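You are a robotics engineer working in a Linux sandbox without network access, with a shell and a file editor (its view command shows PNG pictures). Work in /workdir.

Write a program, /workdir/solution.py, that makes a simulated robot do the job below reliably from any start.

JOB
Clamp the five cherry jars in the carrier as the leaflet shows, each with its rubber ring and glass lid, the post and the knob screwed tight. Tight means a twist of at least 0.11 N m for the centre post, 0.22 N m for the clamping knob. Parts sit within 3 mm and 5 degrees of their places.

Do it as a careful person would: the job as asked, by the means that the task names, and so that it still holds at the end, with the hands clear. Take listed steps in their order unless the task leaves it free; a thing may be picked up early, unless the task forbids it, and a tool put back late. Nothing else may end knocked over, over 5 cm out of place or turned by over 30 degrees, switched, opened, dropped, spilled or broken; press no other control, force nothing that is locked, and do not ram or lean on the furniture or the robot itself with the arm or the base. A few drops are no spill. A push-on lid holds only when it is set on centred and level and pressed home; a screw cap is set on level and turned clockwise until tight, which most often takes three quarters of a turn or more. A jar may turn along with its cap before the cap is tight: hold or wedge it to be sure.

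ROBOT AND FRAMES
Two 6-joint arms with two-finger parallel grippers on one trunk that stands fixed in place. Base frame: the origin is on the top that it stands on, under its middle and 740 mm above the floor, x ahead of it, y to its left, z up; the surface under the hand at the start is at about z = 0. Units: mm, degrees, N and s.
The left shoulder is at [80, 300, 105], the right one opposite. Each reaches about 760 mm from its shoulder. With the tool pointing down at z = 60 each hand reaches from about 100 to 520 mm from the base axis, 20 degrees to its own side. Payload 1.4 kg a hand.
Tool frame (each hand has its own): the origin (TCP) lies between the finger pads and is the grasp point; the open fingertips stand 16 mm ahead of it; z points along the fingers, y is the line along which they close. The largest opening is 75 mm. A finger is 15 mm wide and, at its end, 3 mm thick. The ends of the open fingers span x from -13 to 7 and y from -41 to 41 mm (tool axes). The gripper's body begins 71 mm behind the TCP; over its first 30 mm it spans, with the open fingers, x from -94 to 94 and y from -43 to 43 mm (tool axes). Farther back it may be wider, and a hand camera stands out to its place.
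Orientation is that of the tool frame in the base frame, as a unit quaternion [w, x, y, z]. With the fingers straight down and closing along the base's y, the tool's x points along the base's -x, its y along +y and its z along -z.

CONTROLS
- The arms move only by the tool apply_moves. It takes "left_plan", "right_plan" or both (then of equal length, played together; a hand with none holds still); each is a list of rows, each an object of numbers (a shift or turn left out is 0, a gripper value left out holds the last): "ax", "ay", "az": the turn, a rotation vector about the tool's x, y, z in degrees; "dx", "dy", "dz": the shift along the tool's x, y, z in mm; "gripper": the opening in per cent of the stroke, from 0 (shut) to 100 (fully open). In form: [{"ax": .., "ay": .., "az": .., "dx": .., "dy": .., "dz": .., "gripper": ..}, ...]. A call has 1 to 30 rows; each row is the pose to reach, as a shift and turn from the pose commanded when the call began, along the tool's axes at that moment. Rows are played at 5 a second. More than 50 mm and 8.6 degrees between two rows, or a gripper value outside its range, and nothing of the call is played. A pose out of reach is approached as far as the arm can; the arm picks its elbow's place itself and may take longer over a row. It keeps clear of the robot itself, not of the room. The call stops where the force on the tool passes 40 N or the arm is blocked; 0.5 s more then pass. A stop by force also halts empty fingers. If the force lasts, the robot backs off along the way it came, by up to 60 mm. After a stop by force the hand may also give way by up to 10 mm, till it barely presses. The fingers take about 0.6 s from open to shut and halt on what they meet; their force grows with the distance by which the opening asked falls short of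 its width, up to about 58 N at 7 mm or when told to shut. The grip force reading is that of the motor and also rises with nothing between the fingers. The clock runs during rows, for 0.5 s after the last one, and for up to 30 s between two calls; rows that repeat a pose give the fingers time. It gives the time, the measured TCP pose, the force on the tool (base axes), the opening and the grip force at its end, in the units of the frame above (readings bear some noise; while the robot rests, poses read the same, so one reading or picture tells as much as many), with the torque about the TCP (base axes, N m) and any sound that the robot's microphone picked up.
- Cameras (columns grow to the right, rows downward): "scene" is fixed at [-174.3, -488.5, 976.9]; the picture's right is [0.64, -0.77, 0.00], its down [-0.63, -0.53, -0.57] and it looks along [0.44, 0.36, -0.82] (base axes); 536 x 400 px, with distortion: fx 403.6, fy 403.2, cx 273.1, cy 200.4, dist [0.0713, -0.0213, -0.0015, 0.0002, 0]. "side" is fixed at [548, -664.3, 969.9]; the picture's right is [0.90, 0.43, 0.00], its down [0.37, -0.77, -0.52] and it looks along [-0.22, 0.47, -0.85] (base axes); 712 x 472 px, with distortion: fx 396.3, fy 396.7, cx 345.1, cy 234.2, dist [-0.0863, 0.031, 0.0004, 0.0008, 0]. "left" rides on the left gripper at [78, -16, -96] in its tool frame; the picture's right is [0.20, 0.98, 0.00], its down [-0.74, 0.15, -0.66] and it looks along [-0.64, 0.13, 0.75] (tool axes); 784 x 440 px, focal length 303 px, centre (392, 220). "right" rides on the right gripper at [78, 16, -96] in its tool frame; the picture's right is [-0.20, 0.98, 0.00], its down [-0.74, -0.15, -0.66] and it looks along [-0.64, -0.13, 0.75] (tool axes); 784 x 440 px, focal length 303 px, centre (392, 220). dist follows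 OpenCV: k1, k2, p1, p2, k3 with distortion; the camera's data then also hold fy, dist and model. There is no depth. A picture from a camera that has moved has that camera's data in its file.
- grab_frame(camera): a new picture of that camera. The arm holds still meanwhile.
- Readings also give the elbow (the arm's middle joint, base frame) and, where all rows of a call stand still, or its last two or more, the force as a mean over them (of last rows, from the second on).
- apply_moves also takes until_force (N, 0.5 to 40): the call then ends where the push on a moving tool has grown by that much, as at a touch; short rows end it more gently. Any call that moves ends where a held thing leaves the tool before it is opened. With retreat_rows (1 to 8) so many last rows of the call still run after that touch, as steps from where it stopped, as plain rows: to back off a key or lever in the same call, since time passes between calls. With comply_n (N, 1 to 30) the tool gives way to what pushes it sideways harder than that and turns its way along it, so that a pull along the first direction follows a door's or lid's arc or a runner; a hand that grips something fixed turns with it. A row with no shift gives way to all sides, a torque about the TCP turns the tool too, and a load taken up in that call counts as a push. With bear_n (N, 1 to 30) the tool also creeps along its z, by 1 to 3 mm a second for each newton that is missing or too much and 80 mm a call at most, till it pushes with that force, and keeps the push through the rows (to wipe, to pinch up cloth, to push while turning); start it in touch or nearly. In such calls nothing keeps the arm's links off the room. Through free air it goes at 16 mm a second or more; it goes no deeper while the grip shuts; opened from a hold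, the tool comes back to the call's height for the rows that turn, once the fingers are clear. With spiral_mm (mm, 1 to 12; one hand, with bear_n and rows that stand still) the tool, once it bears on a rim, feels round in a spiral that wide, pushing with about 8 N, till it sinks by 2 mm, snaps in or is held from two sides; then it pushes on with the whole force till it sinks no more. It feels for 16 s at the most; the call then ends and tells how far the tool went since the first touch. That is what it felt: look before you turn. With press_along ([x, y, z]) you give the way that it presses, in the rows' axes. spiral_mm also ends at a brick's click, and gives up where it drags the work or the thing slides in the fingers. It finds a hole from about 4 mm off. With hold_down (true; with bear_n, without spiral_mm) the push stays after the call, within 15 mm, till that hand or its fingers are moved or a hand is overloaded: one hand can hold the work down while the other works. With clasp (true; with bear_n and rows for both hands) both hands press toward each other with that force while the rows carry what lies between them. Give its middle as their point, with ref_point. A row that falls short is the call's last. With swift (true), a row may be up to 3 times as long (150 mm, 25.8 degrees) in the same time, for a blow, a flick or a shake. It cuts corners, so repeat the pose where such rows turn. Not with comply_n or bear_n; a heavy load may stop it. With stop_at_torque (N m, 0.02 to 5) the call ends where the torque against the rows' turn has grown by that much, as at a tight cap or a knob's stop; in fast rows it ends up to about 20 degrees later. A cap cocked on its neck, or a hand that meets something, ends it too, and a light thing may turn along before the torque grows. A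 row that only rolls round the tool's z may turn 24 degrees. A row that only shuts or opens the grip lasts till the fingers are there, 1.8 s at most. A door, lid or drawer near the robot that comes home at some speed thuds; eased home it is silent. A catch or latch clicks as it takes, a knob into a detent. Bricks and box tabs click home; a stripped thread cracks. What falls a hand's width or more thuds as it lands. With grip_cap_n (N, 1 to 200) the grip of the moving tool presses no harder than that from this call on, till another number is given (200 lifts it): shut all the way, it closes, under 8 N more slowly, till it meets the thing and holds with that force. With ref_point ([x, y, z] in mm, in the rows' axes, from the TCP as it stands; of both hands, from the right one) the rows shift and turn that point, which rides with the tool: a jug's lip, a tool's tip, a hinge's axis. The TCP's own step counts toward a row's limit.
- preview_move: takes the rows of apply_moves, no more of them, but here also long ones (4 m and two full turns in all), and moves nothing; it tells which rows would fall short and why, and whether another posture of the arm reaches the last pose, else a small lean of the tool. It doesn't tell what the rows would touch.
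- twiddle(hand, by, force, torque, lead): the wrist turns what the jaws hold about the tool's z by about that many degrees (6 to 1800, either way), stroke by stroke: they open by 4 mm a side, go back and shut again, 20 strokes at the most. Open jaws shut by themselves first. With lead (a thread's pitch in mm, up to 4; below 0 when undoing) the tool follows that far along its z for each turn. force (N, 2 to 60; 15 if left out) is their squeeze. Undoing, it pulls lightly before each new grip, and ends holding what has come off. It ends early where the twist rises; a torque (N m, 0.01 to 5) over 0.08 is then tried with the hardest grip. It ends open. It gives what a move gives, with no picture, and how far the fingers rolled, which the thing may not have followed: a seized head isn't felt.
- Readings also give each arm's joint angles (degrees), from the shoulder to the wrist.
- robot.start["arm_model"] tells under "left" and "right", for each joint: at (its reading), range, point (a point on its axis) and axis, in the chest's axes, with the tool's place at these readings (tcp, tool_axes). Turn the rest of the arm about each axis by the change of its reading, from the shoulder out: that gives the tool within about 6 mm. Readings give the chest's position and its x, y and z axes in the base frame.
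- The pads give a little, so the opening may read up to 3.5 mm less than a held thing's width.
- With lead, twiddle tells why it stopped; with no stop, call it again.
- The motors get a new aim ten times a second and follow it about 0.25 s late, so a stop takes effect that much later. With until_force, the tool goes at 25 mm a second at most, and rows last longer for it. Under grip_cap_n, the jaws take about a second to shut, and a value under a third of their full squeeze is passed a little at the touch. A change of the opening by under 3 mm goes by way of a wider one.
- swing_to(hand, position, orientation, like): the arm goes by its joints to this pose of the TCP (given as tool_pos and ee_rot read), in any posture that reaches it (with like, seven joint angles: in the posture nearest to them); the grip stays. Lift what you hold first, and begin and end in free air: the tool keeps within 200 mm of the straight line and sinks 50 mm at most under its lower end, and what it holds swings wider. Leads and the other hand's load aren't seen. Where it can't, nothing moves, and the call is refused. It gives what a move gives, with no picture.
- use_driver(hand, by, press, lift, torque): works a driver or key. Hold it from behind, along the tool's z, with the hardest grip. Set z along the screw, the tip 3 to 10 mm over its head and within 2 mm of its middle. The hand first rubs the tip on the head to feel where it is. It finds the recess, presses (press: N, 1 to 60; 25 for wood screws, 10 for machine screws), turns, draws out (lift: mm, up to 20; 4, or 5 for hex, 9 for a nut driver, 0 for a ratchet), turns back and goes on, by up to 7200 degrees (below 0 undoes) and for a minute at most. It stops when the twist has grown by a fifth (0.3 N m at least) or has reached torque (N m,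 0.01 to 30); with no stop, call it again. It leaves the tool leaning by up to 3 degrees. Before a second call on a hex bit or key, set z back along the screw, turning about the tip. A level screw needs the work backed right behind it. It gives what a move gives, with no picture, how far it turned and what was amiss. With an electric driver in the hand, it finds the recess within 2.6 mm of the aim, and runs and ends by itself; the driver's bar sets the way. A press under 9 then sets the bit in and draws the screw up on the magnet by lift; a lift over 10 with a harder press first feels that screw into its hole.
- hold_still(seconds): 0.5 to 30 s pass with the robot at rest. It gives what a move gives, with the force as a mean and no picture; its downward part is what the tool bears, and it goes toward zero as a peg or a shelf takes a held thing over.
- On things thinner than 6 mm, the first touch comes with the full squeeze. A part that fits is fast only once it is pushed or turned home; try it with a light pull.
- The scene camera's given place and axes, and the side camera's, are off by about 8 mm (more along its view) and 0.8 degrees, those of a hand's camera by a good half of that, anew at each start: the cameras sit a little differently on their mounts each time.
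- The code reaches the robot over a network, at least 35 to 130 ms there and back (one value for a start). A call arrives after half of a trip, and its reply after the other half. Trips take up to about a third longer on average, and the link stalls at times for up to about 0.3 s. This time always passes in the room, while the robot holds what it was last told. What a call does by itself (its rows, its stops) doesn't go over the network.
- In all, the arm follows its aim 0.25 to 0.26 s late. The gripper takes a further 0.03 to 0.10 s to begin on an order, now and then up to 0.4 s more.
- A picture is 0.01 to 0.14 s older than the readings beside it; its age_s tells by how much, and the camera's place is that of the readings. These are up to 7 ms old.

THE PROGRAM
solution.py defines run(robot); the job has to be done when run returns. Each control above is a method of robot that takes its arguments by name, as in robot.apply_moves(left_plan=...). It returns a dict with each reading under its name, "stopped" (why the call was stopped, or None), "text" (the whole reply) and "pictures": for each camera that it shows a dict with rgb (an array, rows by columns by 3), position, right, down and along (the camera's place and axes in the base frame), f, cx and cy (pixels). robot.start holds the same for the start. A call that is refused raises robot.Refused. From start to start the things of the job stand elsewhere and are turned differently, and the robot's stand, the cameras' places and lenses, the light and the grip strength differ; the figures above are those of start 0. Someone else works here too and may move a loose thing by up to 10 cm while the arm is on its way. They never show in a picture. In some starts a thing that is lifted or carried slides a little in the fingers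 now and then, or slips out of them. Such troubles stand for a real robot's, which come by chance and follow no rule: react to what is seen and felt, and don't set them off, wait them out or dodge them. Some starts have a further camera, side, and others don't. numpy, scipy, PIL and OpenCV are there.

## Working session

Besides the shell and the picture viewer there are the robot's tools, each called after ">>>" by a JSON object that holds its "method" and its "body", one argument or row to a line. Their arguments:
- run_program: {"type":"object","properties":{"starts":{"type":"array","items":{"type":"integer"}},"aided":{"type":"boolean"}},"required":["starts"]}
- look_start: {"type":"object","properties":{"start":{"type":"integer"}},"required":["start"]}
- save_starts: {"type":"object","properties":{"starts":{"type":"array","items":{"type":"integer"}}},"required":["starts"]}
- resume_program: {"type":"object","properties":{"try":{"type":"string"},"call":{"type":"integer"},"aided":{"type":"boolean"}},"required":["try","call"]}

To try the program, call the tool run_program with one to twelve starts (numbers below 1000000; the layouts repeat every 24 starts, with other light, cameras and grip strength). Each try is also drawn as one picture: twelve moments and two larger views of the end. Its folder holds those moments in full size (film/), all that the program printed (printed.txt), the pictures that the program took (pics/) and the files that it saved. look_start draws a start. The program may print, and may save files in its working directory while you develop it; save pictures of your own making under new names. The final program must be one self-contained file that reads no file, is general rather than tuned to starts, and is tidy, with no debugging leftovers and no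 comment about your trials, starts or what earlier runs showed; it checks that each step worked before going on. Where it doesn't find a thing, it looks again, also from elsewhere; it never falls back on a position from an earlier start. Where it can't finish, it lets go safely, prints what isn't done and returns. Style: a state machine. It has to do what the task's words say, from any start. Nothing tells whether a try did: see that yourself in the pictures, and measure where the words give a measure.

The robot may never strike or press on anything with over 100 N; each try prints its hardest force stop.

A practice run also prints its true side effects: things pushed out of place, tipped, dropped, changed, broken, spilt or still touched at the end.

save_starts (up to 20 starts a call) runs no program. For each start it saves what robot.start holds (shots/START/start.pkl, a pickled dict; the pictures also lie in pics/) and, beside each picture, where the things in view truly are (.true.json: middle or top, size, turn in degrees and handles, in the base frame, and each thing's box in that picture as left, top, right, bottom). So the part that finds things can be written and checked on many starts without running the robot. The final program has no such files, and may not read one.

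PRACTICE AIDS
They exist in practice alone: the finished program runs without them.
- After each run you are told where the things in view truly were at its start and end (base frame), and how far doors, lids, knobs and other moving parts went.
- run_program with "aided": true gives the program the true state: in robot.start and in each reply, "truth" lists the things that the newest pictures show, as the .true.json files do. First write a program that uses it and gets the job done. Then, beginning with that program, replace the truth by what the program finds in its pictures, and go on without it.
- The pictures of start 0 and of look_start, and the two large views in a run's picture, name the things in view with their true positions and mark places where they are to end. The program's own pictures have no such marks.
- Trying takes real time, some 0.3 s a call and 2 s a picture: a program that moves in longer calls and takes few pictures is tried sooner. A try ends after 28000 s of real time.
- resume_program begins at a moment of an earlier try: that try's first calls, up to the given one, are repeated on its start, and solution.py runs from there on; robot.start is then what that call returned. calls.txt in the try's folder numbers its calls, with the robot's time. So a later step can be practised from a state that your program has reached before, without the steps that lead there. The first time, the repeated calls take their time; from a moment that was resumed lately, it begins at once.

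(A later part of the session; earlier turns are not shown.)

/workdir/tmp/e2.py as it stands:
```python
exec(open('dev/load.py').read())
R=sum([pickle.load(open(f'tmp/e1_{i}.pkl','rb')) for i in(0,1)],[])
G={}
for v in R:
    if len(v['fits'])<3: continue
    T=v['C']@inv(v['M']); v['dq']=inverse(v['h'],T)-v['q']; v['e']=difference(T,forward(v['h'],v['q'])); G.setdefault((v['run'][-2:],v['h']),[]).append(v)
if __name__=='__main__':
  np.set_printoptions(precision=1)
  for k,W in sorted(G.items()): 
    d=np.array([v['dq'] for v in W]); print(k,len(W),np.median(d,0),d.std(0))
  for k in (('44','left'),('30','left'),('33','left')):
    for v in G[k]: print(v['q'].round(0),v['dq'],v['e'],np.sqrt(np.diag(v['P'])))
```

```bash
cd /workdir && ls src dev tmp | head -150 && wc -l src/*.py && cat /tmp/e2.py
```

```text
dev:
ba.py
base0.py
bot0.py
build.py
dims.py
e1.py
geo.py
hook.py
kin.py
load.py
show.py
slides.py
tr.py
vis0.py
viz.py
x.py
x1.py
x2.py
x3.py

src:
a_kin.py
b_solids.py
c_parts.py
d_picture.py
e_belief.py
f_scene.py
f_tfallen.py
g_room.py
h_body.py
i_grasp.py
j_job.py

tmp:
a.png
b.png
b1.png
b1.py
b2.py
b3.py
ba0.py
ba1.py
ba2.pkl
ba2.py
ba3.pkl
ba3.py
c.png
c1.py
cams24.pkl
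col0.py
d1.py
dim.pkl
e1.py
e1_0.pkl
e1_1.pkl
e2.py
e3.py
e4.py
err.py
f1.py
f2.py
fallen_post.pkl
fallen_ring.pkl
fing.pkl
fing.py
g1.py
h1.py
h2.py
h2_0.pkl
h2_1.pkl
h3.py
j1.py
j2.py
j3.py
j4.py
k1.py
k2.py
kin0.py
l1.py
lay
leaf.py
m1.py
m2.py
m3.py
m4.py
mean_left.png
mean_right.png
mon.txt
n1.py
n10.py
n11.py
n12.py
n13.py
n14.py
n15.py
n2.py
n3.py
n4.py
n5.py
n6.py
n7.py
n8.py
n9.py
o0
o0.txt
o1
o1.txt
o2.txt
p1.py
p2.py
p2a.txt
p2b.txt
p3.py
p4.py
plan1.py
q1.py
q2.py
q3.py
q4.py
q5.py
q6.py
q7.py
r1.py
r2.py
s1.py
s2.py
s3.py
s4.py
s4a.txt
s4b.txt
s5.py
s6.py
s7.py
s8.py
s9.py
scene24.pkl
scene27.pkl
scene28.pkl
scene29.pkl
scene30.pkl
scene33.pkl
scene37.pkl
scene38.pkl
scene40.pkl
scene42.pkl
scene44.pkl
scene46.pkl
selfcol.pkl
selfcol2.pkl
   167 src/a_kin.py
    94 src/b_solids.py
    43 src/c_parts.py
   298 src/d_picture.py
   178 src/e_belief.py
   333 src/f_scene.py
   148 src/f_tfallen.py
   211 src/g_room.py
   120 src/h_body.py
   313 src/i_grasp.py
   502 src/j_job.py
  2407 total
def sub(path, old, new):
    s = open('/workdir/src/' + path).read()
    assert s.count(old) == 1, (path, s.count(old), old)
    open('/workdir/src/' + path, 'w').write(s.replace(old, new))
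```

```bash
cd /workdir && cat src/i_grasp.py
```

```text
# ---------------------------------------------------------------- choosing grasps

class Grip(NamedTuple):
    width: float    # of the part between the pads
    tip: float      # height of the lowest fingertip over the part's underside
    depth: float    # where along the fingers the part's axis crosses the pads
    force: float
    over: float     # height of the hand above its grasp before it comes down
    lift: float     # straight up after the grasp
    mouth: float    # height above its place at which the part first meets what it fits on


GRIPS = {"post": Grip(18.5, 55, 3, 200, 25, 26, 8.7),
         "jar": Grip(56, 36, 4, 40, 48, 25, 14),
         "ring": Grip(5.5, -.8, 14.5, 10, 25, 20, 8),
         "lid": Grip(56.6, 2.5, 11, 25, 28, 20, 7),
         "star": Grip(27, 8, 8, 40, 32, 20, 37.4),
         "washer": Grip(24, 2, 11.5, 25, 28, 20, 18),
         "knob": Grip(35.5, 10, 8, 40, 30, 20, 9.5)}
HOVER = 6.
YAW_STEP = 7.2
YAWS, PITCHES = np.arange(0, 360, YAW_STEP), np.array([-35., -28, -20, -10, 0, 8, 16, 24, 31, 38, 45, 52])
# A ring is held by its wall, and hooked over a jar's neck at a slant.
WALL, SLANT, NECK = 25.75, 8., 10.
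# Where a fallen part can be pinched, across the z of these frames, and how the hand may lean when it lets go.
HANDLES = {"post": [shift(z=30), shift(z=55)], "jar": [shift(z=45)], "lid": [shift(z=7)], "washer": [shift(z=5)],
           "knob": [shift(z=18)], "star": [shift(z=15)] + [shift(*at, 4) for at in POCKETS],
           "ring": [turn(Z, angle) @ shift(WALL, 0, 1.5) @ turn(X, 90) for angle in range(20, 341, 20)]}
LEANS = np.array([turn(axis, angle) @ DOWN for axis in (X, Y) for angle in range(-72, 73, 12)])


class Place(NamedTuple):
    """Where a part is to be put, in the frame of its holder (None for a halfway stop on the table)."""
    holder: Thing
    local: np.ndarray

    @property
    def pose(self):
        return self.local if self.holder is None else self.holder.pose @ self.local


class Plan(NamedTuple):
    """Without a place, the thing is only to be tumbled into a better pose."""
    merit: float
    arm: Arm
    thing: Thing
    grasp: np.ndarray
    place: Place


def grasp_of(kind, yaw, pitch, aside=0., shallow=False):
    """Tool pose in a part's frame: the pads stay upright while the hand leans forward by pitch."""
    grip, (cosine, sine) = GRIPS[kind], polar(1, pitch)
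    ahead, depth = (-1.5, 11) if shallow else (.06 * pitch, grip.depth)
    height = grip.tip + (16 - depth) * cosine + np.maximum((7 - ahead) * sine, (-4.4 - ahead) * sine)
    return turn(Z, yaw) @ shift(0, aside, height) @ turn(Y, -pitch) @ DOWN @ shift(-ahead, 0, -depth)


def all_grasps(kind, shallow=False):
    """Table of grasps, with a column for each yaw; shallow ones suit a post that lies on its side."""
    asides = (WALL, -WALL) if kind == "ring" else (0,)
    return np.vstack([grasp_of(kind, *np.meshgrid(YAWS, PITCHES), aside, shallow) for aside in asides])


def fingertip(grasps):
    return apply(grasps, np.array([[0, 0, 15.]]))[..., 0, :]


def steadiness(kind):
    """Upright grasps are the surest."""
    return 1 / (1 + (tilt_of(all_grasps(kind) @ DOWN) / 35) ** 2)


def yaw_merits(kind):
    """The fingers go on the post's flats, and well away from a ring's tab, which should stay in view."""
    if kind == "ring":
        away = np.abs(bearing(fingertip(all_grasps(kind))))
        hidden = (apply(inv(all_grasps(kind)), TAB_SPOTS[:, :3])[..., 0].mean(-1) < 0) & (away < 165)
        return (away > 36) * (1 - .1 * (away < 140)) * (1 - .2 * hidden)
    return 1 - .5 * (np.abs(wrap(YAWS - 30, 60)) > 12) * (kind == "post")


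def landing(kind, place, grasps):
    """Tool poses that leave a part at a place; a ring's far side hangs low while the fingers are just over the neck."""
    if kind != "ring" or place.holder is None:
        return place.pose @ grasps
    towards = turn(Z, bearing(fingertip(grasps)))
    slanted = towards @ shift(WALL) @ turn(Y, -SLANT) @ shift(-WALL) @ inv(towards) @ grasps
    return place.pose @ shift(z=NECK - apply(slanted, finger_points(GRIPS[kind].width))[..., 2].min(-1)) @ slanted


def turns_of(kind):
    """The turns with which a part is equally right in its place."""
    return {"ring": YAWS[:1], "star": YAWS[::10]}.get(kind, YAWS)


def approach_gap(kind):
    return min(GRIPS[kind].width + (14 if kind == "ring" else 24), OPEN)


def release_gap(kind):
    return GRIPS[kind].width + 10


def resting(pose):
    """The pose in which a thing is grasped: upright, unless it is clearly askew."""
    return pose if tilt_of(pose) > ASKEW else upright(pose[:3, 3], yaw_of(pose))


def toppled(thing):
    return thing.kind == "post" and tilt_of(thing.pose) > 45


def merits(room, tools, heights):
    """How well, from 0 to 1, the arm fits at each tool pose and so far above it."""
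    qs = room.arm.joints_for(shift(z=np.array(heights, float))[:, None] @ tools.reshape(-1, 4, 4))
    slack = joint_room(qs).min(0)
    result, reached = np.zeros(len(slack)), slack > 1.5
    if reached.any():
        clear = room.clearance(qs[:, reached]).reshape(len(heights), -1).min(0)
        result[reached] = (clear > 1.5) * (1 - np.exp(-np.abs(clear) / 8)) * (1 - np.exp(-slack[reached] / 4))
    return result.reshape(tools.shape[:-2])


def room_at(scene, arm, thing, pose, gap):
    """The room around a hand that takes or leaves a thing at a pose."""
    snug = [other for other in scene.things
            if other is thing or other.parent is not thing and norm((other.at - pose[:3, 3])[:2]) < 15]
    return Room(scene, arm, gap, snug=snug, gone=[thing], empty=True, floor=max(pose[2, 3], 0) + 5)


def pick_merits(scene, arm, thing, pose):
    """Merits of the grasps for a thing at a pose; a ring that sits askew is taken by its high side."""
    grip, room = GRIPS[thing.kind], room_at(scene, arm, thing, pose, approach_gap(thing.kind))
    tools = resting(pose) @ all_grasps(thing.kind)
    table, heights = merits(room, tools, (0, grip.lift, grip.over)), fingertip(tools)[..., 2]
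    if thing.kind == "ring" and tilt_of(pose) > ASKEW:
        table *= heights >= np.percentile(heights, 70)
    return table


def rescue_merits(scene, arm, thing, tools):
    """Merits of tool poses at a fallen thing, to which the hand comes along its fingers."""
    room = Room(scene, arm, release_gap(thing.kind), gone=[thing], empty=True, graze=4.5)
    return np.minimum.reduce([merits(room, tools, (0, 20, 40))]
                             + [merits(room, tools @ shift(z=-GRIPS[thing.kind].over * part), [0]) for part in (.5, 1)])


def grasp_merits(scene, arm, thing):
    """Merits of the grasps for a thing as it lies."""
    if not thing.fallen:
        return pick_merits(scene, arm, thing, thing.pose) * yaw_merits(thing.kind)
    tools = resting(thing.pose) @ all_grasps(thing.kind, toppled(thing))
    return rescue_merits(scene, arm, thing, tools) * np.maximum(yaw_merits(thing.kind), .1)


def place_merits(scene, arm, thing, place, grasps):
    top = HOVER + 2 + GRIPS[thing.kind].mouth * (place.holder is not None)
    room = room_at(scene, arm, thing, place.pose, release_gap(thing.kind))
    return merits(room, landing(thing.kind, place, grasps), (0, top / 2, top))


def best_turn(kind, table):
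    """A table of grasp merits at a place, given that the part may be turned as suits the grasp."""
    return np.max([np.roll(table, -round(angle / YAW_STEP), 1) for angle in turns_of(kind)], 0)


def best_plan(table, arm, thing, place):
    index = np.unravel_index(table.argmax(), table.shape)
    return Plan(table[index], arm, thing, all_grasps(thing.kind, toppled(thing))[index], place)


def free_spots(scene, thing):
    """A few bare spots on the table that suit the arms nearest to a thing and to the carrier."""
    grid = np.reshape(np.meshgrid(np.arange(130., 450, 20), np.arange(-460., 461, 20), [0.]), (3, -1)).T
    others = [columns_of(other.kind, other.pose) for other in scene.things if other is not thing]
    columns = np.vstack([TRUNK, scene.rack, *others])
    room = np.minimum(to_columns(grid[None], columns)[0], to_easel(scene.leaflet, grid)) - RADIUS[thing.kind]
    cost = 400 * np.exp(-room / 25)
    for point in (thing.at, scene.one("carrier").at):
        base = min(map(base_of, SIDE), key=lambda base: norm(base - point))
        cost += np.abs(norm((grid - base)[:, :2]) - 300)
    for _ in range(4):
        best = cost.argmin()
        if room[best] > 12:
            yield grid[best]
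        cost[norm(grid - grid[best]) < 90] = np.inf


def relay_plan(scene, thing, picks, seats):
    """The best way to bring a thing to a spot on the table from where it can go on to its place."""
    kind, plans = thing.kind, []
    liking = steadiness(kind) ** .2 * (.1 if kind == "post" else .55)
    for spot in free_spots(scene, thing):
        there = {arm: pick_merits(scene, arm, thing, upright(spot)) for arm in picks}
        for steps, yaw in enumerate(YAWS[:len(YAWS) // len(turns_of(kind))]):
            turned = {arm: np.roll(table, -steps, 1) for arm, table in there.items()}
            onward = max((turned[arm] * yaw_merits(kind) * seats[arm]).max() for arm in seats)
            plans += [best_plan(picks[arm] * best_turn(kind, turned[arm]) * liking * onward,
                                arm, thing, Place(None, upright(spot, yaw))) for arm in picks]
    return plans


def pinches(kind):
    """Grasps from any side, good only for getting hold of a part; the fingers must miss the rest of it."""
    yaws, pitches = np.meshgrid(np.arange(0, 360, 90 if kind == "ring" else 15), np.arange(0, 360, 15))
    grasps = np.array(HANDLES[kind])[:, None, None] @ turn(Z, yaws) @ turn(Y, pitches) @ shift(-1, 0, -12)
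    grasps = grasps.reshape(-1, 4, 4)
    x, y, z = np.moveaxis(apply(inv(grasps), np.vstack([solid.edges(UP)[0][::2] for solid in SOLIDS[kind]])), -1, 0)
    aside = np.abs(y) - GRIPS[kind].width / 2
    swept = (aside > 2.5) & (aside < 15 - z / 3) & (z < 17) & (x < 8) & (x > z - 22)
    return grasps[~(swept | (z < -58)).any(1)]


def promise(kind, loads):
    """How well a part will come to rest when it is let go in these attitudes; a post is to lie level."""
    miss = np.abs(tilt_of(loads) - 90 * (kind == "post"))
    return np.exp(-np.minimum(miss, 180 - miss if kind in ("ring", "washer") else miss) / 45)


def tumble_plan(scene, arm, thing):
    """A pinch with which a thing that lies badly can at least be laid down better."""
    grasps = pinches(thing.kind)
    grasps = grasps[tilt_of(thing.pose @ grasps) > 125]
    tools = resting(thing.pose) @ grasps
    prospect = promise(thing.kind, LEANS[tilt_of(LEANS) > 130, None] @ inv(grasps)).max(0)
    need = (.55 - .42 * promise(thing.kind, thing.pose)) / (1 + thing.tumbles) ** 2
    table = need * prospect * rescue_merits(scene, arm, thing, tools) * tools[:, 2, 2] ** 2
    return Plan(table.max(), arm, thing, grasps[table.argmax()], None)


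def dropping(scene, arm, thing):
    """Tool pose at which to let a held thing go over a bare spot, or None."""
    kind, room, best, found = thing.kind, Room(scene, arm, release_gap(thing.kind), empty=True), 0, None
    leans = (turn(Z, np.arange(0, 360, 24))[:, None] @ LEANS).reshape(-1, 4, 4)
    loads = leans @ thing.local
    points = apply(loads, skin(kind))
    foot = np.c_[points.mean(1)[:, :2], points[..., 2].min(1)]
    for spot in free_spots(scene, thing):
        worth = promise(kind, loads)
        if kind == "post":
            lying = shift(*spot[:2], 9.5) @ turn(Z, bearing(loads[:, :3, 2])) @ turn(Y, 90) @ shift(z=-50)
            onward = [rescue_merits(scene, either, thing, lying @ grasp_of(kind, 0, 45, shallow=True))
                      for either in scene.arms.values()]
            worth *= np.max(onward, 0) + .01
        for height in (3, 22, 45):
            tools = shift(*(spot - foot + height * UP).T) @ leans
            table = np.minimum(merits(room, tools, (0, 25)), merits(room, tools @ shift(z=-25), [0]))
            table = np.sqrt(table) * worth * np.exp(-height / 60)
            if table.max() > best:
                best, found = table.max(), tools[table.argmax()]
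    return found


def plan_for(scene, things, places):
    """Arm, thing and grasp for the hardest of some places, or None."""
    kind, arms = things[0].kind, scene.arms.values()
    choices = [{arm: steadiness(kind) * best_turn(kind, place_merits(scene, arm, things[0], place, all_grasps(kind)))
                for arm in arms} for place in places]
    place, seats = min(zip(places, choices), key=lambda choice: max(table.max() for table in choice[1].values()))
    picks = {thing: {arm: grasp_merits(scene, arm, thing) for arm in arms} for thing in things}
    liking = .1 if kind == "knob" and things[0].fallen else 1
    plans = [best_plan(picks[thing][arm] * seats[arm] * liking, arm, thing, place) for thing in things for arm in arms]
    if max(plan.merit for plan in plans) < .5:
        thing = max(things, key=lambda thing: max((table * steadiness(kind)).max() for table in picks[thing].values()))
        plans += relay_plan(scene, thing, picks[thing], seats)
    plans += [tumble_plan(scene, arm, thing) for thing in things if thing.fallen for arm in arms]
    plan = max(plans, key=lambda plan: plan.merit)
    return plan if plan.merit > 0 else None


def halfway_stop(scene, arm, thing):
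    """The best spot on the table to put a thing down as it is held, or None."""
    places = [Place(None, upright(spot, yaw)) for spot in free_spots(scene, thing) for yaw in YAWS[::5]]
    worth = [place_merits(scene, arm, thing, place, inv(thing.local)) for place in places]
    return places[np.argmax(worth)] if any(worth) else None


def lookout(scene, spot, yaw):
    """Arm and posture that show a spot on the table from above, if may be with the hand at this yaw."""
    tools = shift(*spot) @ all_grasps("jar") @ shift(40, 0, -130)
    liking = steadiness("jar") * (2 + np.cos(np.radians(YAWS - yaw)))
    tables = {arm: merits(Room(scene, arm, OPEN), tools, [0]) * liking for arm in scene.arms.values()}
    arm = max(tables, key=lambda arm: tables[arm].max())
    return arm, arm.joints_for(tools.reshape(-1, 4, 4)[tables[arm].argmax()])


class Stroke(NamedTuple):
    """How an arm turns a part on the spot: its grasp, and the hand's yaws at which a stroke may begin and end."""
    merit: float
    arm: Arm
    grasp: np.ndarray
    first: float
    last: float


def stroke_for(scene, thing):
    """The arm and lean that give the longest stroke."""
    kind, strokes = thing.kind, []
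    for arm in scene.arms.values():
        room = room_at(scene, arm, thing, thing.pose, release_gap(kind) + 4)
        table = merits(room, upright(thing.at) @ all_grasps(kind), (-2 * (kind == "knob"), 0))
        entry = merits(room, upright(thing.at) @ all_grasps(kind), (GRIPS[kind].over * .6,)) > 0
        for steps in range(3, 28):
            window = np.min([np.roll(table, step, 1) for step in range(steps + 1)], 0) * entry
            length = steps if kind == "knob" else min(steps, 9) + steps / 2
            worth = np.minimum(window, .45) * steadiness(kind) * length
            row, column = np.unravel_index(worth.argmax(), worth.shape)
            grasp, first = grasp_of(kind, 0., PITCHES[row]), YAWS[column]
            strokes.append(Stroke(worth.max(), arm, grasp, first, first - steps * YAW_STEP))
    return max(strokes, key=lambda stroke: stroke.merit)
```

```bash
cd /workdir && cat src/j_job.py
```

```text
# ---------------------------------------------------------------- the job

# The leaflet's steps, with the height of each part on its holder.
STEPS = {"post": 6.3, "jar": 8., "ring": 65.5, "lid": 67.5, "star": 88.6, "washer": 112.4, "knob": 122.4}
# For the screwed parts: the twist to reach, and the height above their places under which the thread has begun.
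TORQUES, THREADS = {"post": .18, "knob": .33}, {"post": 7.2, "knob": 9.2}
# Postures of the right arm whose pictures together cover its half of the table.
SURVEY = np.array([(25, -12, 78, 70, 0, 0), (22, 0, 95, 80, -45, 90), (0, 15, 75, 82, -45, 90),
                   (-6, -16, 104, 83, 10, 85), (-30, 8, 85, 82, -45, 90), (-58, -3, 95, 83, -42, 90),
                   (-88, 12, 72, 82, -40, 105), (-45, -18, 104, 83, -10, -85), (-6, 15, 78, 81, 44, -105)], float)
# A missing thing is sought at these distances round its last place, then from over these spots.
AROUND = (0, 35, 35, 70, 70, 70, 120, 120, 120)
LOOKOUTS = [(x, y) for y in (0, 200, -200, 400, -400) for x in (220, 400)] + [(120, 140), (120, -140)]
# At most so many states without progress, tries to seat a part, and turns of a thread; yaw steps that start a thread.
PATIENCE, PECKS, TURNS, START_STEPS = 90, 6, 10, 3
# Newtons for each mm that a hand is kept from where it is sent.
GIVE = 2.


def places_for(scene, kind):
    """The places of a kind that are still empty."""
    carrier, raised = scene.one("carrier"), shift(z=STEPS[kind])
    if kind == "jar":
        places = [Place(carrier, raised @ turn(Z, angle) @ shift(POCKET_RADIUS)) for angle in FIVE]
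    else:
        places = [Place(holder, raised) for holder in (scene.all("jar") if kind in ("ring", "lid") else [carrier])]
    return [place for place in places
            if not any(thing.placed and norm(thing.at - place.pose[:3, 3]) < 20 for thing in scene.all(kind))]


def offset_of(thing, place):
    """How far a thing is from its place: sideways, above, in tilt and in the turn that counts."""
    local = inv(place.pose) @ thing.pose
    period = 360 / len(turns_of(thing.kind))
    turned = abs(wrap(yaw_of(local), period)) if period > YAW_STEP else 0
    return np.array([norm(local[:2, 3]), local[2, 3], tilt_of(local), turned])


def sits(thing, place):
    """Whether a part is down in its place, which then centres it, or for a screwed part on its thread."""
    limits = [4.5, 3 + THREADS.get(thing.kind, 0), 5, 180 if thing.kind == "ring" else 4.5]
    borne_out = (thing.fallen or thing.parent is place.holder) and thing.credit > .5
    return borne_out and (np.abs(offset_of(thing, place)) < limits).all()


class State(Enum):
    SURVEY = "survey"
    CHOOSE = "choose"
    SEARCH = "search"
    APPROACH = "approach"
    GRASP = "grasp"
    CARRY = "carry"
    TUMBLE = "tumble"
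    SEAT = "seat"
    HOOK = "hook"
    RELEASE = "release"
    CHECK = "check"
    STRADDLE = "straddle"
    TIGHTEN = "tighten"
    TWIST = "twist"
    RECOVER = "recover"
    FINISH = "finish"


class Job:
    """The state machine: each state's method does its step and returns the next state."""

    def __init__(self, robot):
        self.scene = Scene()
        self.body = Body(robot, self.scene)
        self.arm = self.thing = self.grasp_pose = self.place = self.stroke = None
        self.turn, self.patience, self.mishaps, self.searches = 0., PATIENCE, 0, 0
        self.tight, self.twisted, self.shots = set(), [], []

    def run(self, state=State.SURVEY):
        while state:
            self.patience -= 1
            try:
                state = self.step(state)
            except (Trouble, ValueError) as trouble:
                print(f"Trouble in the step '{state.value}': {trouble}")
                state = None if state is State.FINISH else State.RECOVER if self.patience > -30 else State.FINISH
        for kind in STEPS:
            if not self.scene.one("carrier") or places_for(self.scene, kind) or kind in TORQUES.keys() - self.tight:
                print(f"Not done: {kind}")

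    def step(self, state):
        return getattr(self, state.value)()

    # ------------------------------------------------------------ shared moves

    def use(self, arm):
        """Make an arm the working one; the other is parked."""
        if self.arm not in (arm, None):
            self.body.travel(self.arm, PARKED[self.arm.hand])
        self.arm = arm

    def look(self, *wanted):
        """Take a picture with the working arm, and learn from it."""
        arm, scene, rgb = self.arm, self.scene, self.body.shoot(self.arm)
        picture = scene.picture_of(arm, rgb)
        scene.follow(arm, picture, wanted)
        scene.refind(arm, picture)
        return Shot(arm, arm.gap, arm.camera, rgb)

    def holds(self):
        """Whether the gap between the fingers is that of the part."""
        width = GRIPS[self.thing.kind].width
        return max(width - 5.5, 1.5) < self.arm.gap < width + 3

    def watch(self):
        """Look at the held part and at the carrier."""
        self.look(self.thing, self.scene.one("carrier"))
        if not self.holds():
            raise Trouble(f"the {self.thing.kind} is not in the hand")

    def lose(self):
        """Note that the part has left the hand and lies somewhere below."""
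        self.arm.held, self.thing.credit, self.searches = None, 0, 0
        self.thing.put(upright([*self.thing.at[:2], 0]), unplaced(self.thing.kind), fallen=True)

    def taking(self, height=0.):
        """Tool pose for the planned grasp, or so far before it."""
        tool = resting(self.thing.pose) @ self.grasp_pose
        return tool @ shift(z=-height) if self.thing.fallen else shift(z=height) @ tool

    def placing(self, height=0.):
        """Tool pose that has the held thing in its place, or so far above it."""
        return shift(z=height) @ landing(self.thing.kind, self.place, turn(Z, self.turn) @ inv(self.thing.local))

    def highest(self, pose_at, low, high):
        """The posture at the greatest height that leaves the arm some room."""
        qs = self.arm.joints_for(pose_at(np.linspace(high, low, 6)))
        room = np.minimum(joint_room(qs), Room(self.scene, self.arm).clearance(qs) / 2)
        return qs[np.argmax(room > min(3, room.max() - .01))]

    def lower(self, aim, heights):
        """Go down by stages to these heights over aim, till something is in the way; tell how far short it ended."""
        arm, bore = self.arm, self.arm.bears
        for stage, height in enumerate(heights):
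            self.body.glide(arm, shift(z=height - heights[stage - 1]) @ arm.pose if stage else shift(z=height) @ aim, 4)
            short = arm.pose[2, 3] - aim[2, 3] - height
            if short + (arm.bears - bore) / GIVE > 3.5:
                break
        return max(short, 0)

    @property
    def mouth(self):
        return GRIPS[self.thing.kind].mouth * (self.place.holder is not None)

    # ------------------------------------------------------------ states

    def survey(self):
        scene, body, shots = self.scene, self.body, []
        for hand, arm in scene.arms.items():
            body.sweep(arm, np.array([arm.q[0], -5, 72, 70, 0, 0]))
            body.sweep(arm, PARKED[hand])
        for hand, arm in scene.arms.items():
            for q in SURVEY:
                body.sweep(arm, MIRRORED[hand] * q)
                shots.append((arm, arm.q, body.shoot(arm)))
            body.sweep(arm, PARKED[hand])
        frontal = shots[::len(SURVEY)]
        scene.survey([shot for i, shot in enumerate(shots) if i % len(SURVEY)] + frontal)
        body.take(body.reply)
        return State.CHOOSE

    def choose(self):
        """Find the first step that is not done, and a way to do it."""
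        scene = self.scene
        if self.patience < 0:
            return State.FINISH
        if scene.one("stand") and not scene.one("post"):
            scene.add("post", shift(z=7), [.7, .7, .5, 1, 1, 17], scene.one("stand")).credit = 1
        self.thing = scene.one("carrier")
        if self.thing is None or scene.missed("carrier"):
            return State.SEARCH
        for kind in STEPS:
            for thing, place in product(scene.all(kind), places_for(scene, kind)):
                if sits(thing, place):
                    if thing.fallen:
                        thing.put(inv(place.holder.pose) @ thing.pose, [1, 1, 1, 1, 1, 3], place.holder)
                    thing.placed, self.patience, self.searches = True, PATIENCE, 0
            places = places_for(scene, kind)
            if places:
                break
            if kind in TORQUES and kind not in self.tight:
                self.thing = scene.one(kind)
                return State.STRADDLE
            if kind == "ring" and not any(lid.placed for lid in scene.all("lid")):
                for ring in scene.all(kind):
                    if ring.placed and abs(yaw_of(ring.local)) > 3.5 and self.twisted.count(ring) < 3:
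                        self.twisted.append(ring)
                        self.thing = ring.parent
                        return State.STRADDLE
        else:
            return State.FINISH
        return self.choose_part(kind, places)

    def choose_part(self, kind, places):
        """A part that has gone missing, has fallen or sits badly comes before the others."""
        scene, missed = self.scene, self.scene.missed(kind)
        things = [thing for thing in scene.all(kind) if not thing.placed and thing not in missed]
        if not things or missed and self.searches < 8:
            self.thing = next(iter(missed), None)
            return State.SEARCH
        for thing in things:
            if any(thing.parent is place.holder for place in places):
                things, places = [thing], [min(places, key=lambda place: offset_of(thing, place)[0])]
                break
        fallen = [thing for thing in things if thing.fallen]
        plan = fallen and plan_for(scene, fallen, places) or plan_for(scene, things, places)
        if plan is None:
            self.thing = things[0]
            self.thing.fallen = True
            return State.SEARCH
        self.use(plan.arm)
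        self.shots = []
        self.thing, self.grasp_pose, self.place = plan.thing, plan.grasp, plan.place
        return State.APPROACH

    def search(self):
        """Look from one more place: round where the thing was last, then all over the table.

        A thing that turns up elsewhere is sought there once more, from close by.
        """
        scene, thing, spots = self.scene, self.thing, LOOKOUTS
        if thing:
            spots = [thing.at[:2] + polar(radius, 137 * i) for i, radius in enumerate(AROUND)] + spots
        arm, posture = lookout(scene, spots[self.searches % len(spots)], 137 * self.searches)
        self.searches += 1
        self.use(arm)
        self.body.travel(arm, posture, gap=OPEN)
        self.shots = self.shots[-4:] + [self.look(thing)]
        missing = thing and thing.kind in STEPS and thing.credit < .5
        if missing and self.searches > 1 and len(self.shots) > 2 and locate(scene, thing, self.shots):
            if norm(thing.at[:2] - spots[0]) > 20:
                thing.fallen, thing.credit, self.searches = True, 0, 0
            else:
                self.look(thing)
        return State.CHOOSE

    def approach(self):
        thing, planned = self.thing, self.thing.pose
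        over, gap = GRIPS[thing.kind].over, (release_gap if thing.fallen else approach_gap)(thing.kind)
        for short in (90, 0):
            self.body.travel(self.arm, self.highest(self.taking, over, over + 15), short, gap)
            self.look(thing)
            change = difference(thing.pose, planned)
            if thing.credit < .5 or norm(change[:3]) > 12 or abs(change[5]) > 12:
                return State.CHOOSE
        return State.GRASP

    def grasp(self):
        body, arm, thing, grip = self.body, self.arm, self.thing, GRIPS[self.thing.kind]
        planned, bore = thing.at, arm.bears
        for height in (grip.over / 2.5, 0):
            body.glide(arm, self.taking(height), 8)
            if norm(difference(arm.pose, self.taking(height))[:3]) + (arm.bears - bore) / GIVE > 11:
                arm.bar()
                raise Trouble(f"the hand does not get to the {thing.kind}")
            self.look(thing)
            if thing.credit < .5 or norm(thing.at - planned) > 8:
                raise Trouble(f"the {thing.kind} is not where it was")
        body.settle(arm, self.taking(), 1.3)
        body.grip(arm, 0, grip.force)
        if not self.holds():
            raise Trouble(f"the fingers missed the {thing.kind}")
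        local = inv(arm.pose) @ thing.pose
        local[1, 3] += .8 * (inv(self.grasp_pose)[1, 3] - local[1, 3])
        sigma = [2.5, .8, .8, 2, 1.5, 6] if thing.kind == "ring" else [1, .4, .8, .7, 1.5, 5 * bool(PERIOD[thing.kind])]
        sigma, lift = (np.maximum(sigma, [2, 0, 2, 3, 4, 3]), 70) if thing.fallen else (sigma, grip.lift)
        thing.put(local, sigma, arm)
        arm.held, self.mishaps = thing, 0
        body.rise(arm, lift)
        self.watch()
        return State.CARRY if self.place else State.TUMBLE

    def tumble(self):
        """Let the part go over a bare spot, turned as well as the grip allows, to be found and taken anew."""
        body, arm, thing = self.body, self.arm, self.thing
        tool = dropping(self.scene, arm, thing)
        if tool is None:
            raise Trouble(f"there is nowhere to lay the {thing.kind}")
        body.travel(arm, arm.joints_for(shift(z=25) @ tool))
        self.watch()
        body.glide(arm, tool, 5)
        body.grip(arm, release_gap(thing.kind))
        thing.tumbles += 1
        self.lose()
        body.glide(arm, tool @ shift(z=-25), 8)
        return State.RECOVER

    def carry(self):
        body, arm, thing, place = self.body, self.arm, self.thing, self.place
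        hover, planned, turns = self.mouth + HOVER, place.pose, turns_of(thing.kind)
        table = place_merits(self.scene, arm, thing, place, turn(Z, turns) @ inv(thing.local))
        if thing.kind == "knob":
            table = np.minimum(table, np.roll(table, START_STEPS))
        if not table.any():
            raise Trouble(f"the {thing.kind} cannot be put down as it is held")
        self.turn = turns[table.argmax()]
        for short in (90, 0):
            body.travel(arm, self.highest(self.placing, hover, hover + 20), short)
            self.watch()
            if norm(place.pose[:3, 3] - planned[:3, 3]) > 12:
                return State.CARRY
        body.glide(arm, self.placing(hover), 6)
        self.watch()
        return State.HOOK if thing.kind == "ring" and self.mouth else State.SEAT

    def hook(self):
        """Lower a ring with its far side round the neck, and draw it back against the glass."""
        body, arm = self.body, self.arm
        outward = (fingertip(self.placing()) - self.place.pose[:3, 3]) / WALL * [1, 1, 0]
        body.glide(arm, shift(*-1.2 * outward) @ self.placing(4), 4)
        self.watch()
        body.glide(arm, shift(*-1.2 * outward) @ self.placing(.3), 3)
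        body.glide(arm, shift(*1.3 * outward) @ self.placing(), 2)
        return State.RELEASE

    def seat(self):
        """Lower the part; where it lands on a rim or jams, lift it, aim anew and try again."""
        body, arm, thing, place, mouth = self.body, self.arm, self.thing, self.place, self.mouth
        screwed = mouth and thing.kind in THREADS
        heights = [mouth - 4] if screwed else np.linspace(-1.5, mouth - 3.5, 1 + int((mouth + 2) / 4.5))[::-1]
        for peck in range(PECKS):
            aside = shift(*polar(.7 * (peck > 1), 137 * peck))
            body.glide(arm, aside @ self.placing(mouth + 2), 4)
            body.settle(arm, aside @ self.placing(mouth + 2), .9, 1)
            short = self.lower(aside @ self.placing(), heights)
            self.watch()
            sideways, above, tilt, _ = offset_of(thing, place)
            if screwed:
                down = above + np.clip(sideways - 1, 0, 1) < THREADS[thing.kind] + .1 * peck and sideways < 4
            else:
                down = above < min(mouth / 2 or 8, 6) and (sideways < 3 or not mouth)
            down = down and tilt < 4 and not thing.strayed
            if down and screwed and thing.kind == "knob":
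                if self.catches():
                    return State.RELEASE
            elif down:
                if short > 2 and not screwed:
                    body.glide(arm, shift(z=short - 1) @ arm.pose)
                return State.RELEASE
            else:
                body.glide(arm, shift(z=short + max(mouth + 4 - above, 3)) @ arm.pose, 5)
                self.watch()
        raise Trouble(f"the {thing.kind} does not go on")

    def catches(self):
        """Turn the held part a little onto its thread, and try it with a light pull."""
        body, arm, thing = self.body, self.arm, self.thing
        level = thing.at[2]
        body.glide(arm, upright(thing.at, -START_STEPS * YAW_STEP) @ shift(*-thing.at) @ arm.pose)
        for pull in (max(arm.bears / GIVE, 0) + 5, 3, 3):
            body.glide(arm, shift(z=pull) @ arm.pose, 4)
            self.watch()
            if thing.at[2] > level + 2:
                return False
            if arm.bears < -7:
                break
        body.glide(arm, shift(z=arm.bears / GIVE + 1) @ arm.pose, 4)
        return True

    def release(self):
        body, arm, thing, place = self.body, self.arm, self.thing, self.place
        body.grip(arm, release_gap(thing.kind))
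        local, yaw_sigma = inv(place.pose) @ thing.pose, 3 * bool(PERIOD[thing.kind])
        if place.holder is None:
            at, sigma = [*local[:2, 3], 0], flat(2, yaw_sigma)
        elif thing.kind in THREADS:
            at, sigma = [0, 0, local[2, 3]], [.1, .1, 1, .2, .2, yaw_sigma]
        else:
            at, sigma = [0, 0, 0], [.6, .6, .4, .2, .2, yaw_sigma]
            place.holder.loosen(flat(.8 * (place.holder.kind == "jar")))
        thing.put(place.local @ upright(at, yaw_of(local) * bool(PERIOD[thing.kind])), sigma, place.holder)
        arm.held = None
        body.rise(arm, GRIPS[thing.kind].over)
        return State.CHECK

    def check(self):
        """See where the part has come to rest."""
        self.look(self.thing)
        if not self.thing.seen:
            self.body.rise(self.arm, 35)
            self.look(self.thing)
        return State.CHOOSE

    def turning(self, yaw, height=0.):
        """Tool pose at a yaw about the part that is turned, or so far above it."""
        return shift(z=height) @ upright(self.thing.at) @ turn(Z, yaw) @ self.stroke.grasp

    def first_yaw(self):
        """Where the next stroke begins: as far back as may be, on the post's flats, or midway for a jar."""
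        first = self.stroke.first
        if self.thing.kind == "jar":
            return (first + self.stroke.last) / 2
        return first - (first - yaw_of(self.thing.pose) - 30) % 60 * (self.thing.kind == "post")

    def straddle(self):
        body, thing = self.body, self.thing
        self.stroke = stroke_for(self.scene, thing)
        if self.stroke.merit <= 0:
            raise Trouble(f"no hand can turn the {thing.kind}")
        self.use(self.stroke.arm)
        over, yaw = GRIPS[thing.kind].over, self.first_yaw()
        posture = self.highest(lambda height: self.turning(yaw, height), .6 * over, over + 10)
        body.travel(self.arm, posture, gap=approach_gap(thing.kind))
        self.look(thing)
        body.glide(self.arm, self.turning(yaw, 5), 8)
        self.look(thing)
        return State.TIGHTEN if thing.kind in TORQUES else State.TWIST

    def swing(self, start, end, press, step):
        """Rows that take the hand round the part."""
        return paced(self.arm.hand, self.arm.joints_for(self.turning(np.linspace(start, end, 25), -press)), step)

    def tighten(self):
        """Stroke by stroke, till the twist rises again at once in a fresh grip."""
        body, arm, thing, kind = self.body, self.arm, self.thing, self.thing.kind
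        risen, yaw, total = False, self.first_yaw(), 0
        while total < 360 * TURNS:
            body.glide(arm, self.turning(yaw))
            body.settle(arm, self.turning(yaw), 2, 1)
            body.grip(arm, 0, 40)
            if abs(arm.gap - GRIPS[kind].width) > 4:
                thing.placed, thing.credit = False, 0
                raise Trouble(f"the fingers missed the {kind}")
            before = yaw_of(arm.pose @ inv(self.stroke.grasp))
            rows = self.swing(yaw, self.stroke.last, 1.5, 12 if risen else 40)
            stopped = body.attempt(arm, rows, stop_at_torque=TORQUES[kind])
            after = yaw_of(arm.pose @ inv(self.stroke.grasp))
            turned = (before - after + 30) % 360 - 30
            total += max(turned, 45)
            thing.local = thing.local @ turn(Z, wrap(after - 30 - yaw_of(thing.pose), 60))
            thing.loosen([0, 0, .4, 0, 0, 5 * bool(PERIOD[kind])])
            thing.parent.loosen(flat(1, .7))
            body.grip(arm, release_gap(kind))
            self.look(thing, thing.parent)
            again, risen = risen and turned < 25, "torque" in (stopped or "")
            if risen and again and thing.local[2, 3] < STEPS[kind] + 4:
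                self.tight.add(kind)
                self.patience = PATIENCE
                body.rise(arm, GRIPS[kind].over)
                return State.CHOOSE
            reached, yaw = yaw - turned, self.first_yaw()
            body.play(arm, self.swing(reached, yaw, 0, 40))
        self.patience -= 30
        raise Trouble(f"the {kind} does not get tight")

    def twist(self):
        """Turn a jar in its pocket till its ring's tab points outward."""
        body, arm, ring, yaw = self.body, self.arm, self.twisted[-1], self.first_yaw()
        body.glide(arm, self.turning(yaw))
        body.settle(arm, self.turning(yaw), 1.3)
        body.grip(arm, 0, 20)
        before = yaw_of(arm.pose @ inv(self.stroke.grasp))
        body.play(arm, self.swing(yaw, np.clip(yaw - yaw_of(ring.local), self.stroke.last, self.stroke.first), 0, 15))
        ring.local = turn(Z, yaw_of(arm.pose @ inv(self.stroke.grasp)) - before) @ ring.local
        ring.loosen(flat(.3, 2))
        body.grip(arm, release_gap("jar"))
        body.rise(arm, GRIPS["jar"].over)
        self.look(ring)
        return State.CHOOSE

    def recover(self):
        """Get clear; go on with the part if it is still in the hand, else let go and see how things stand."""
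        body, arm, thing = self.body, self.arm, self.thing
        if arm is None:
            return State.FINISH
        self.mishaps += 1
        if arm.held and self.holds():
            body.rise(arm, 12 + (self.mouth if self.place and offset_of(thing, self.place)[0] < 20 else 0))
            self.look(thing)
            if self.mishaps > 1 or self.patience < 0:
                self.place = halfway_stop(self.scene, arm, thing)
            return State.CARRY if self.place else State.TUMBLE
        body.grip(arm, arm.gap + 10)
        if arm.held:
            self.lose()
        body.rise(arm, 45)
        self.shots = [self.look()]
        return State.CHOOSE

    def finish(self):
        """Set down what is still held, and leave the hands clear."""
        body, arm = self.body, self.arm
        if arm and arm.held:
            way = arm.joints_for(shift(z=np.linspace(0, -arm.held.at[2] - 5, 20)) @ arm.pose)
            body.attempt(arm, paced(arm.hand, np.vstack([arm.q, way[joint_room(way) > 0]]), 5), until_force=10)
            body.grip(arm, arm.gap + 10)
            arm.held.put(arm.held.pose, flat(5))
            arm.held = None
            body.rise(arm, 60)
        self.use(None)


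def run(robot):
    Job(robot).run()
```

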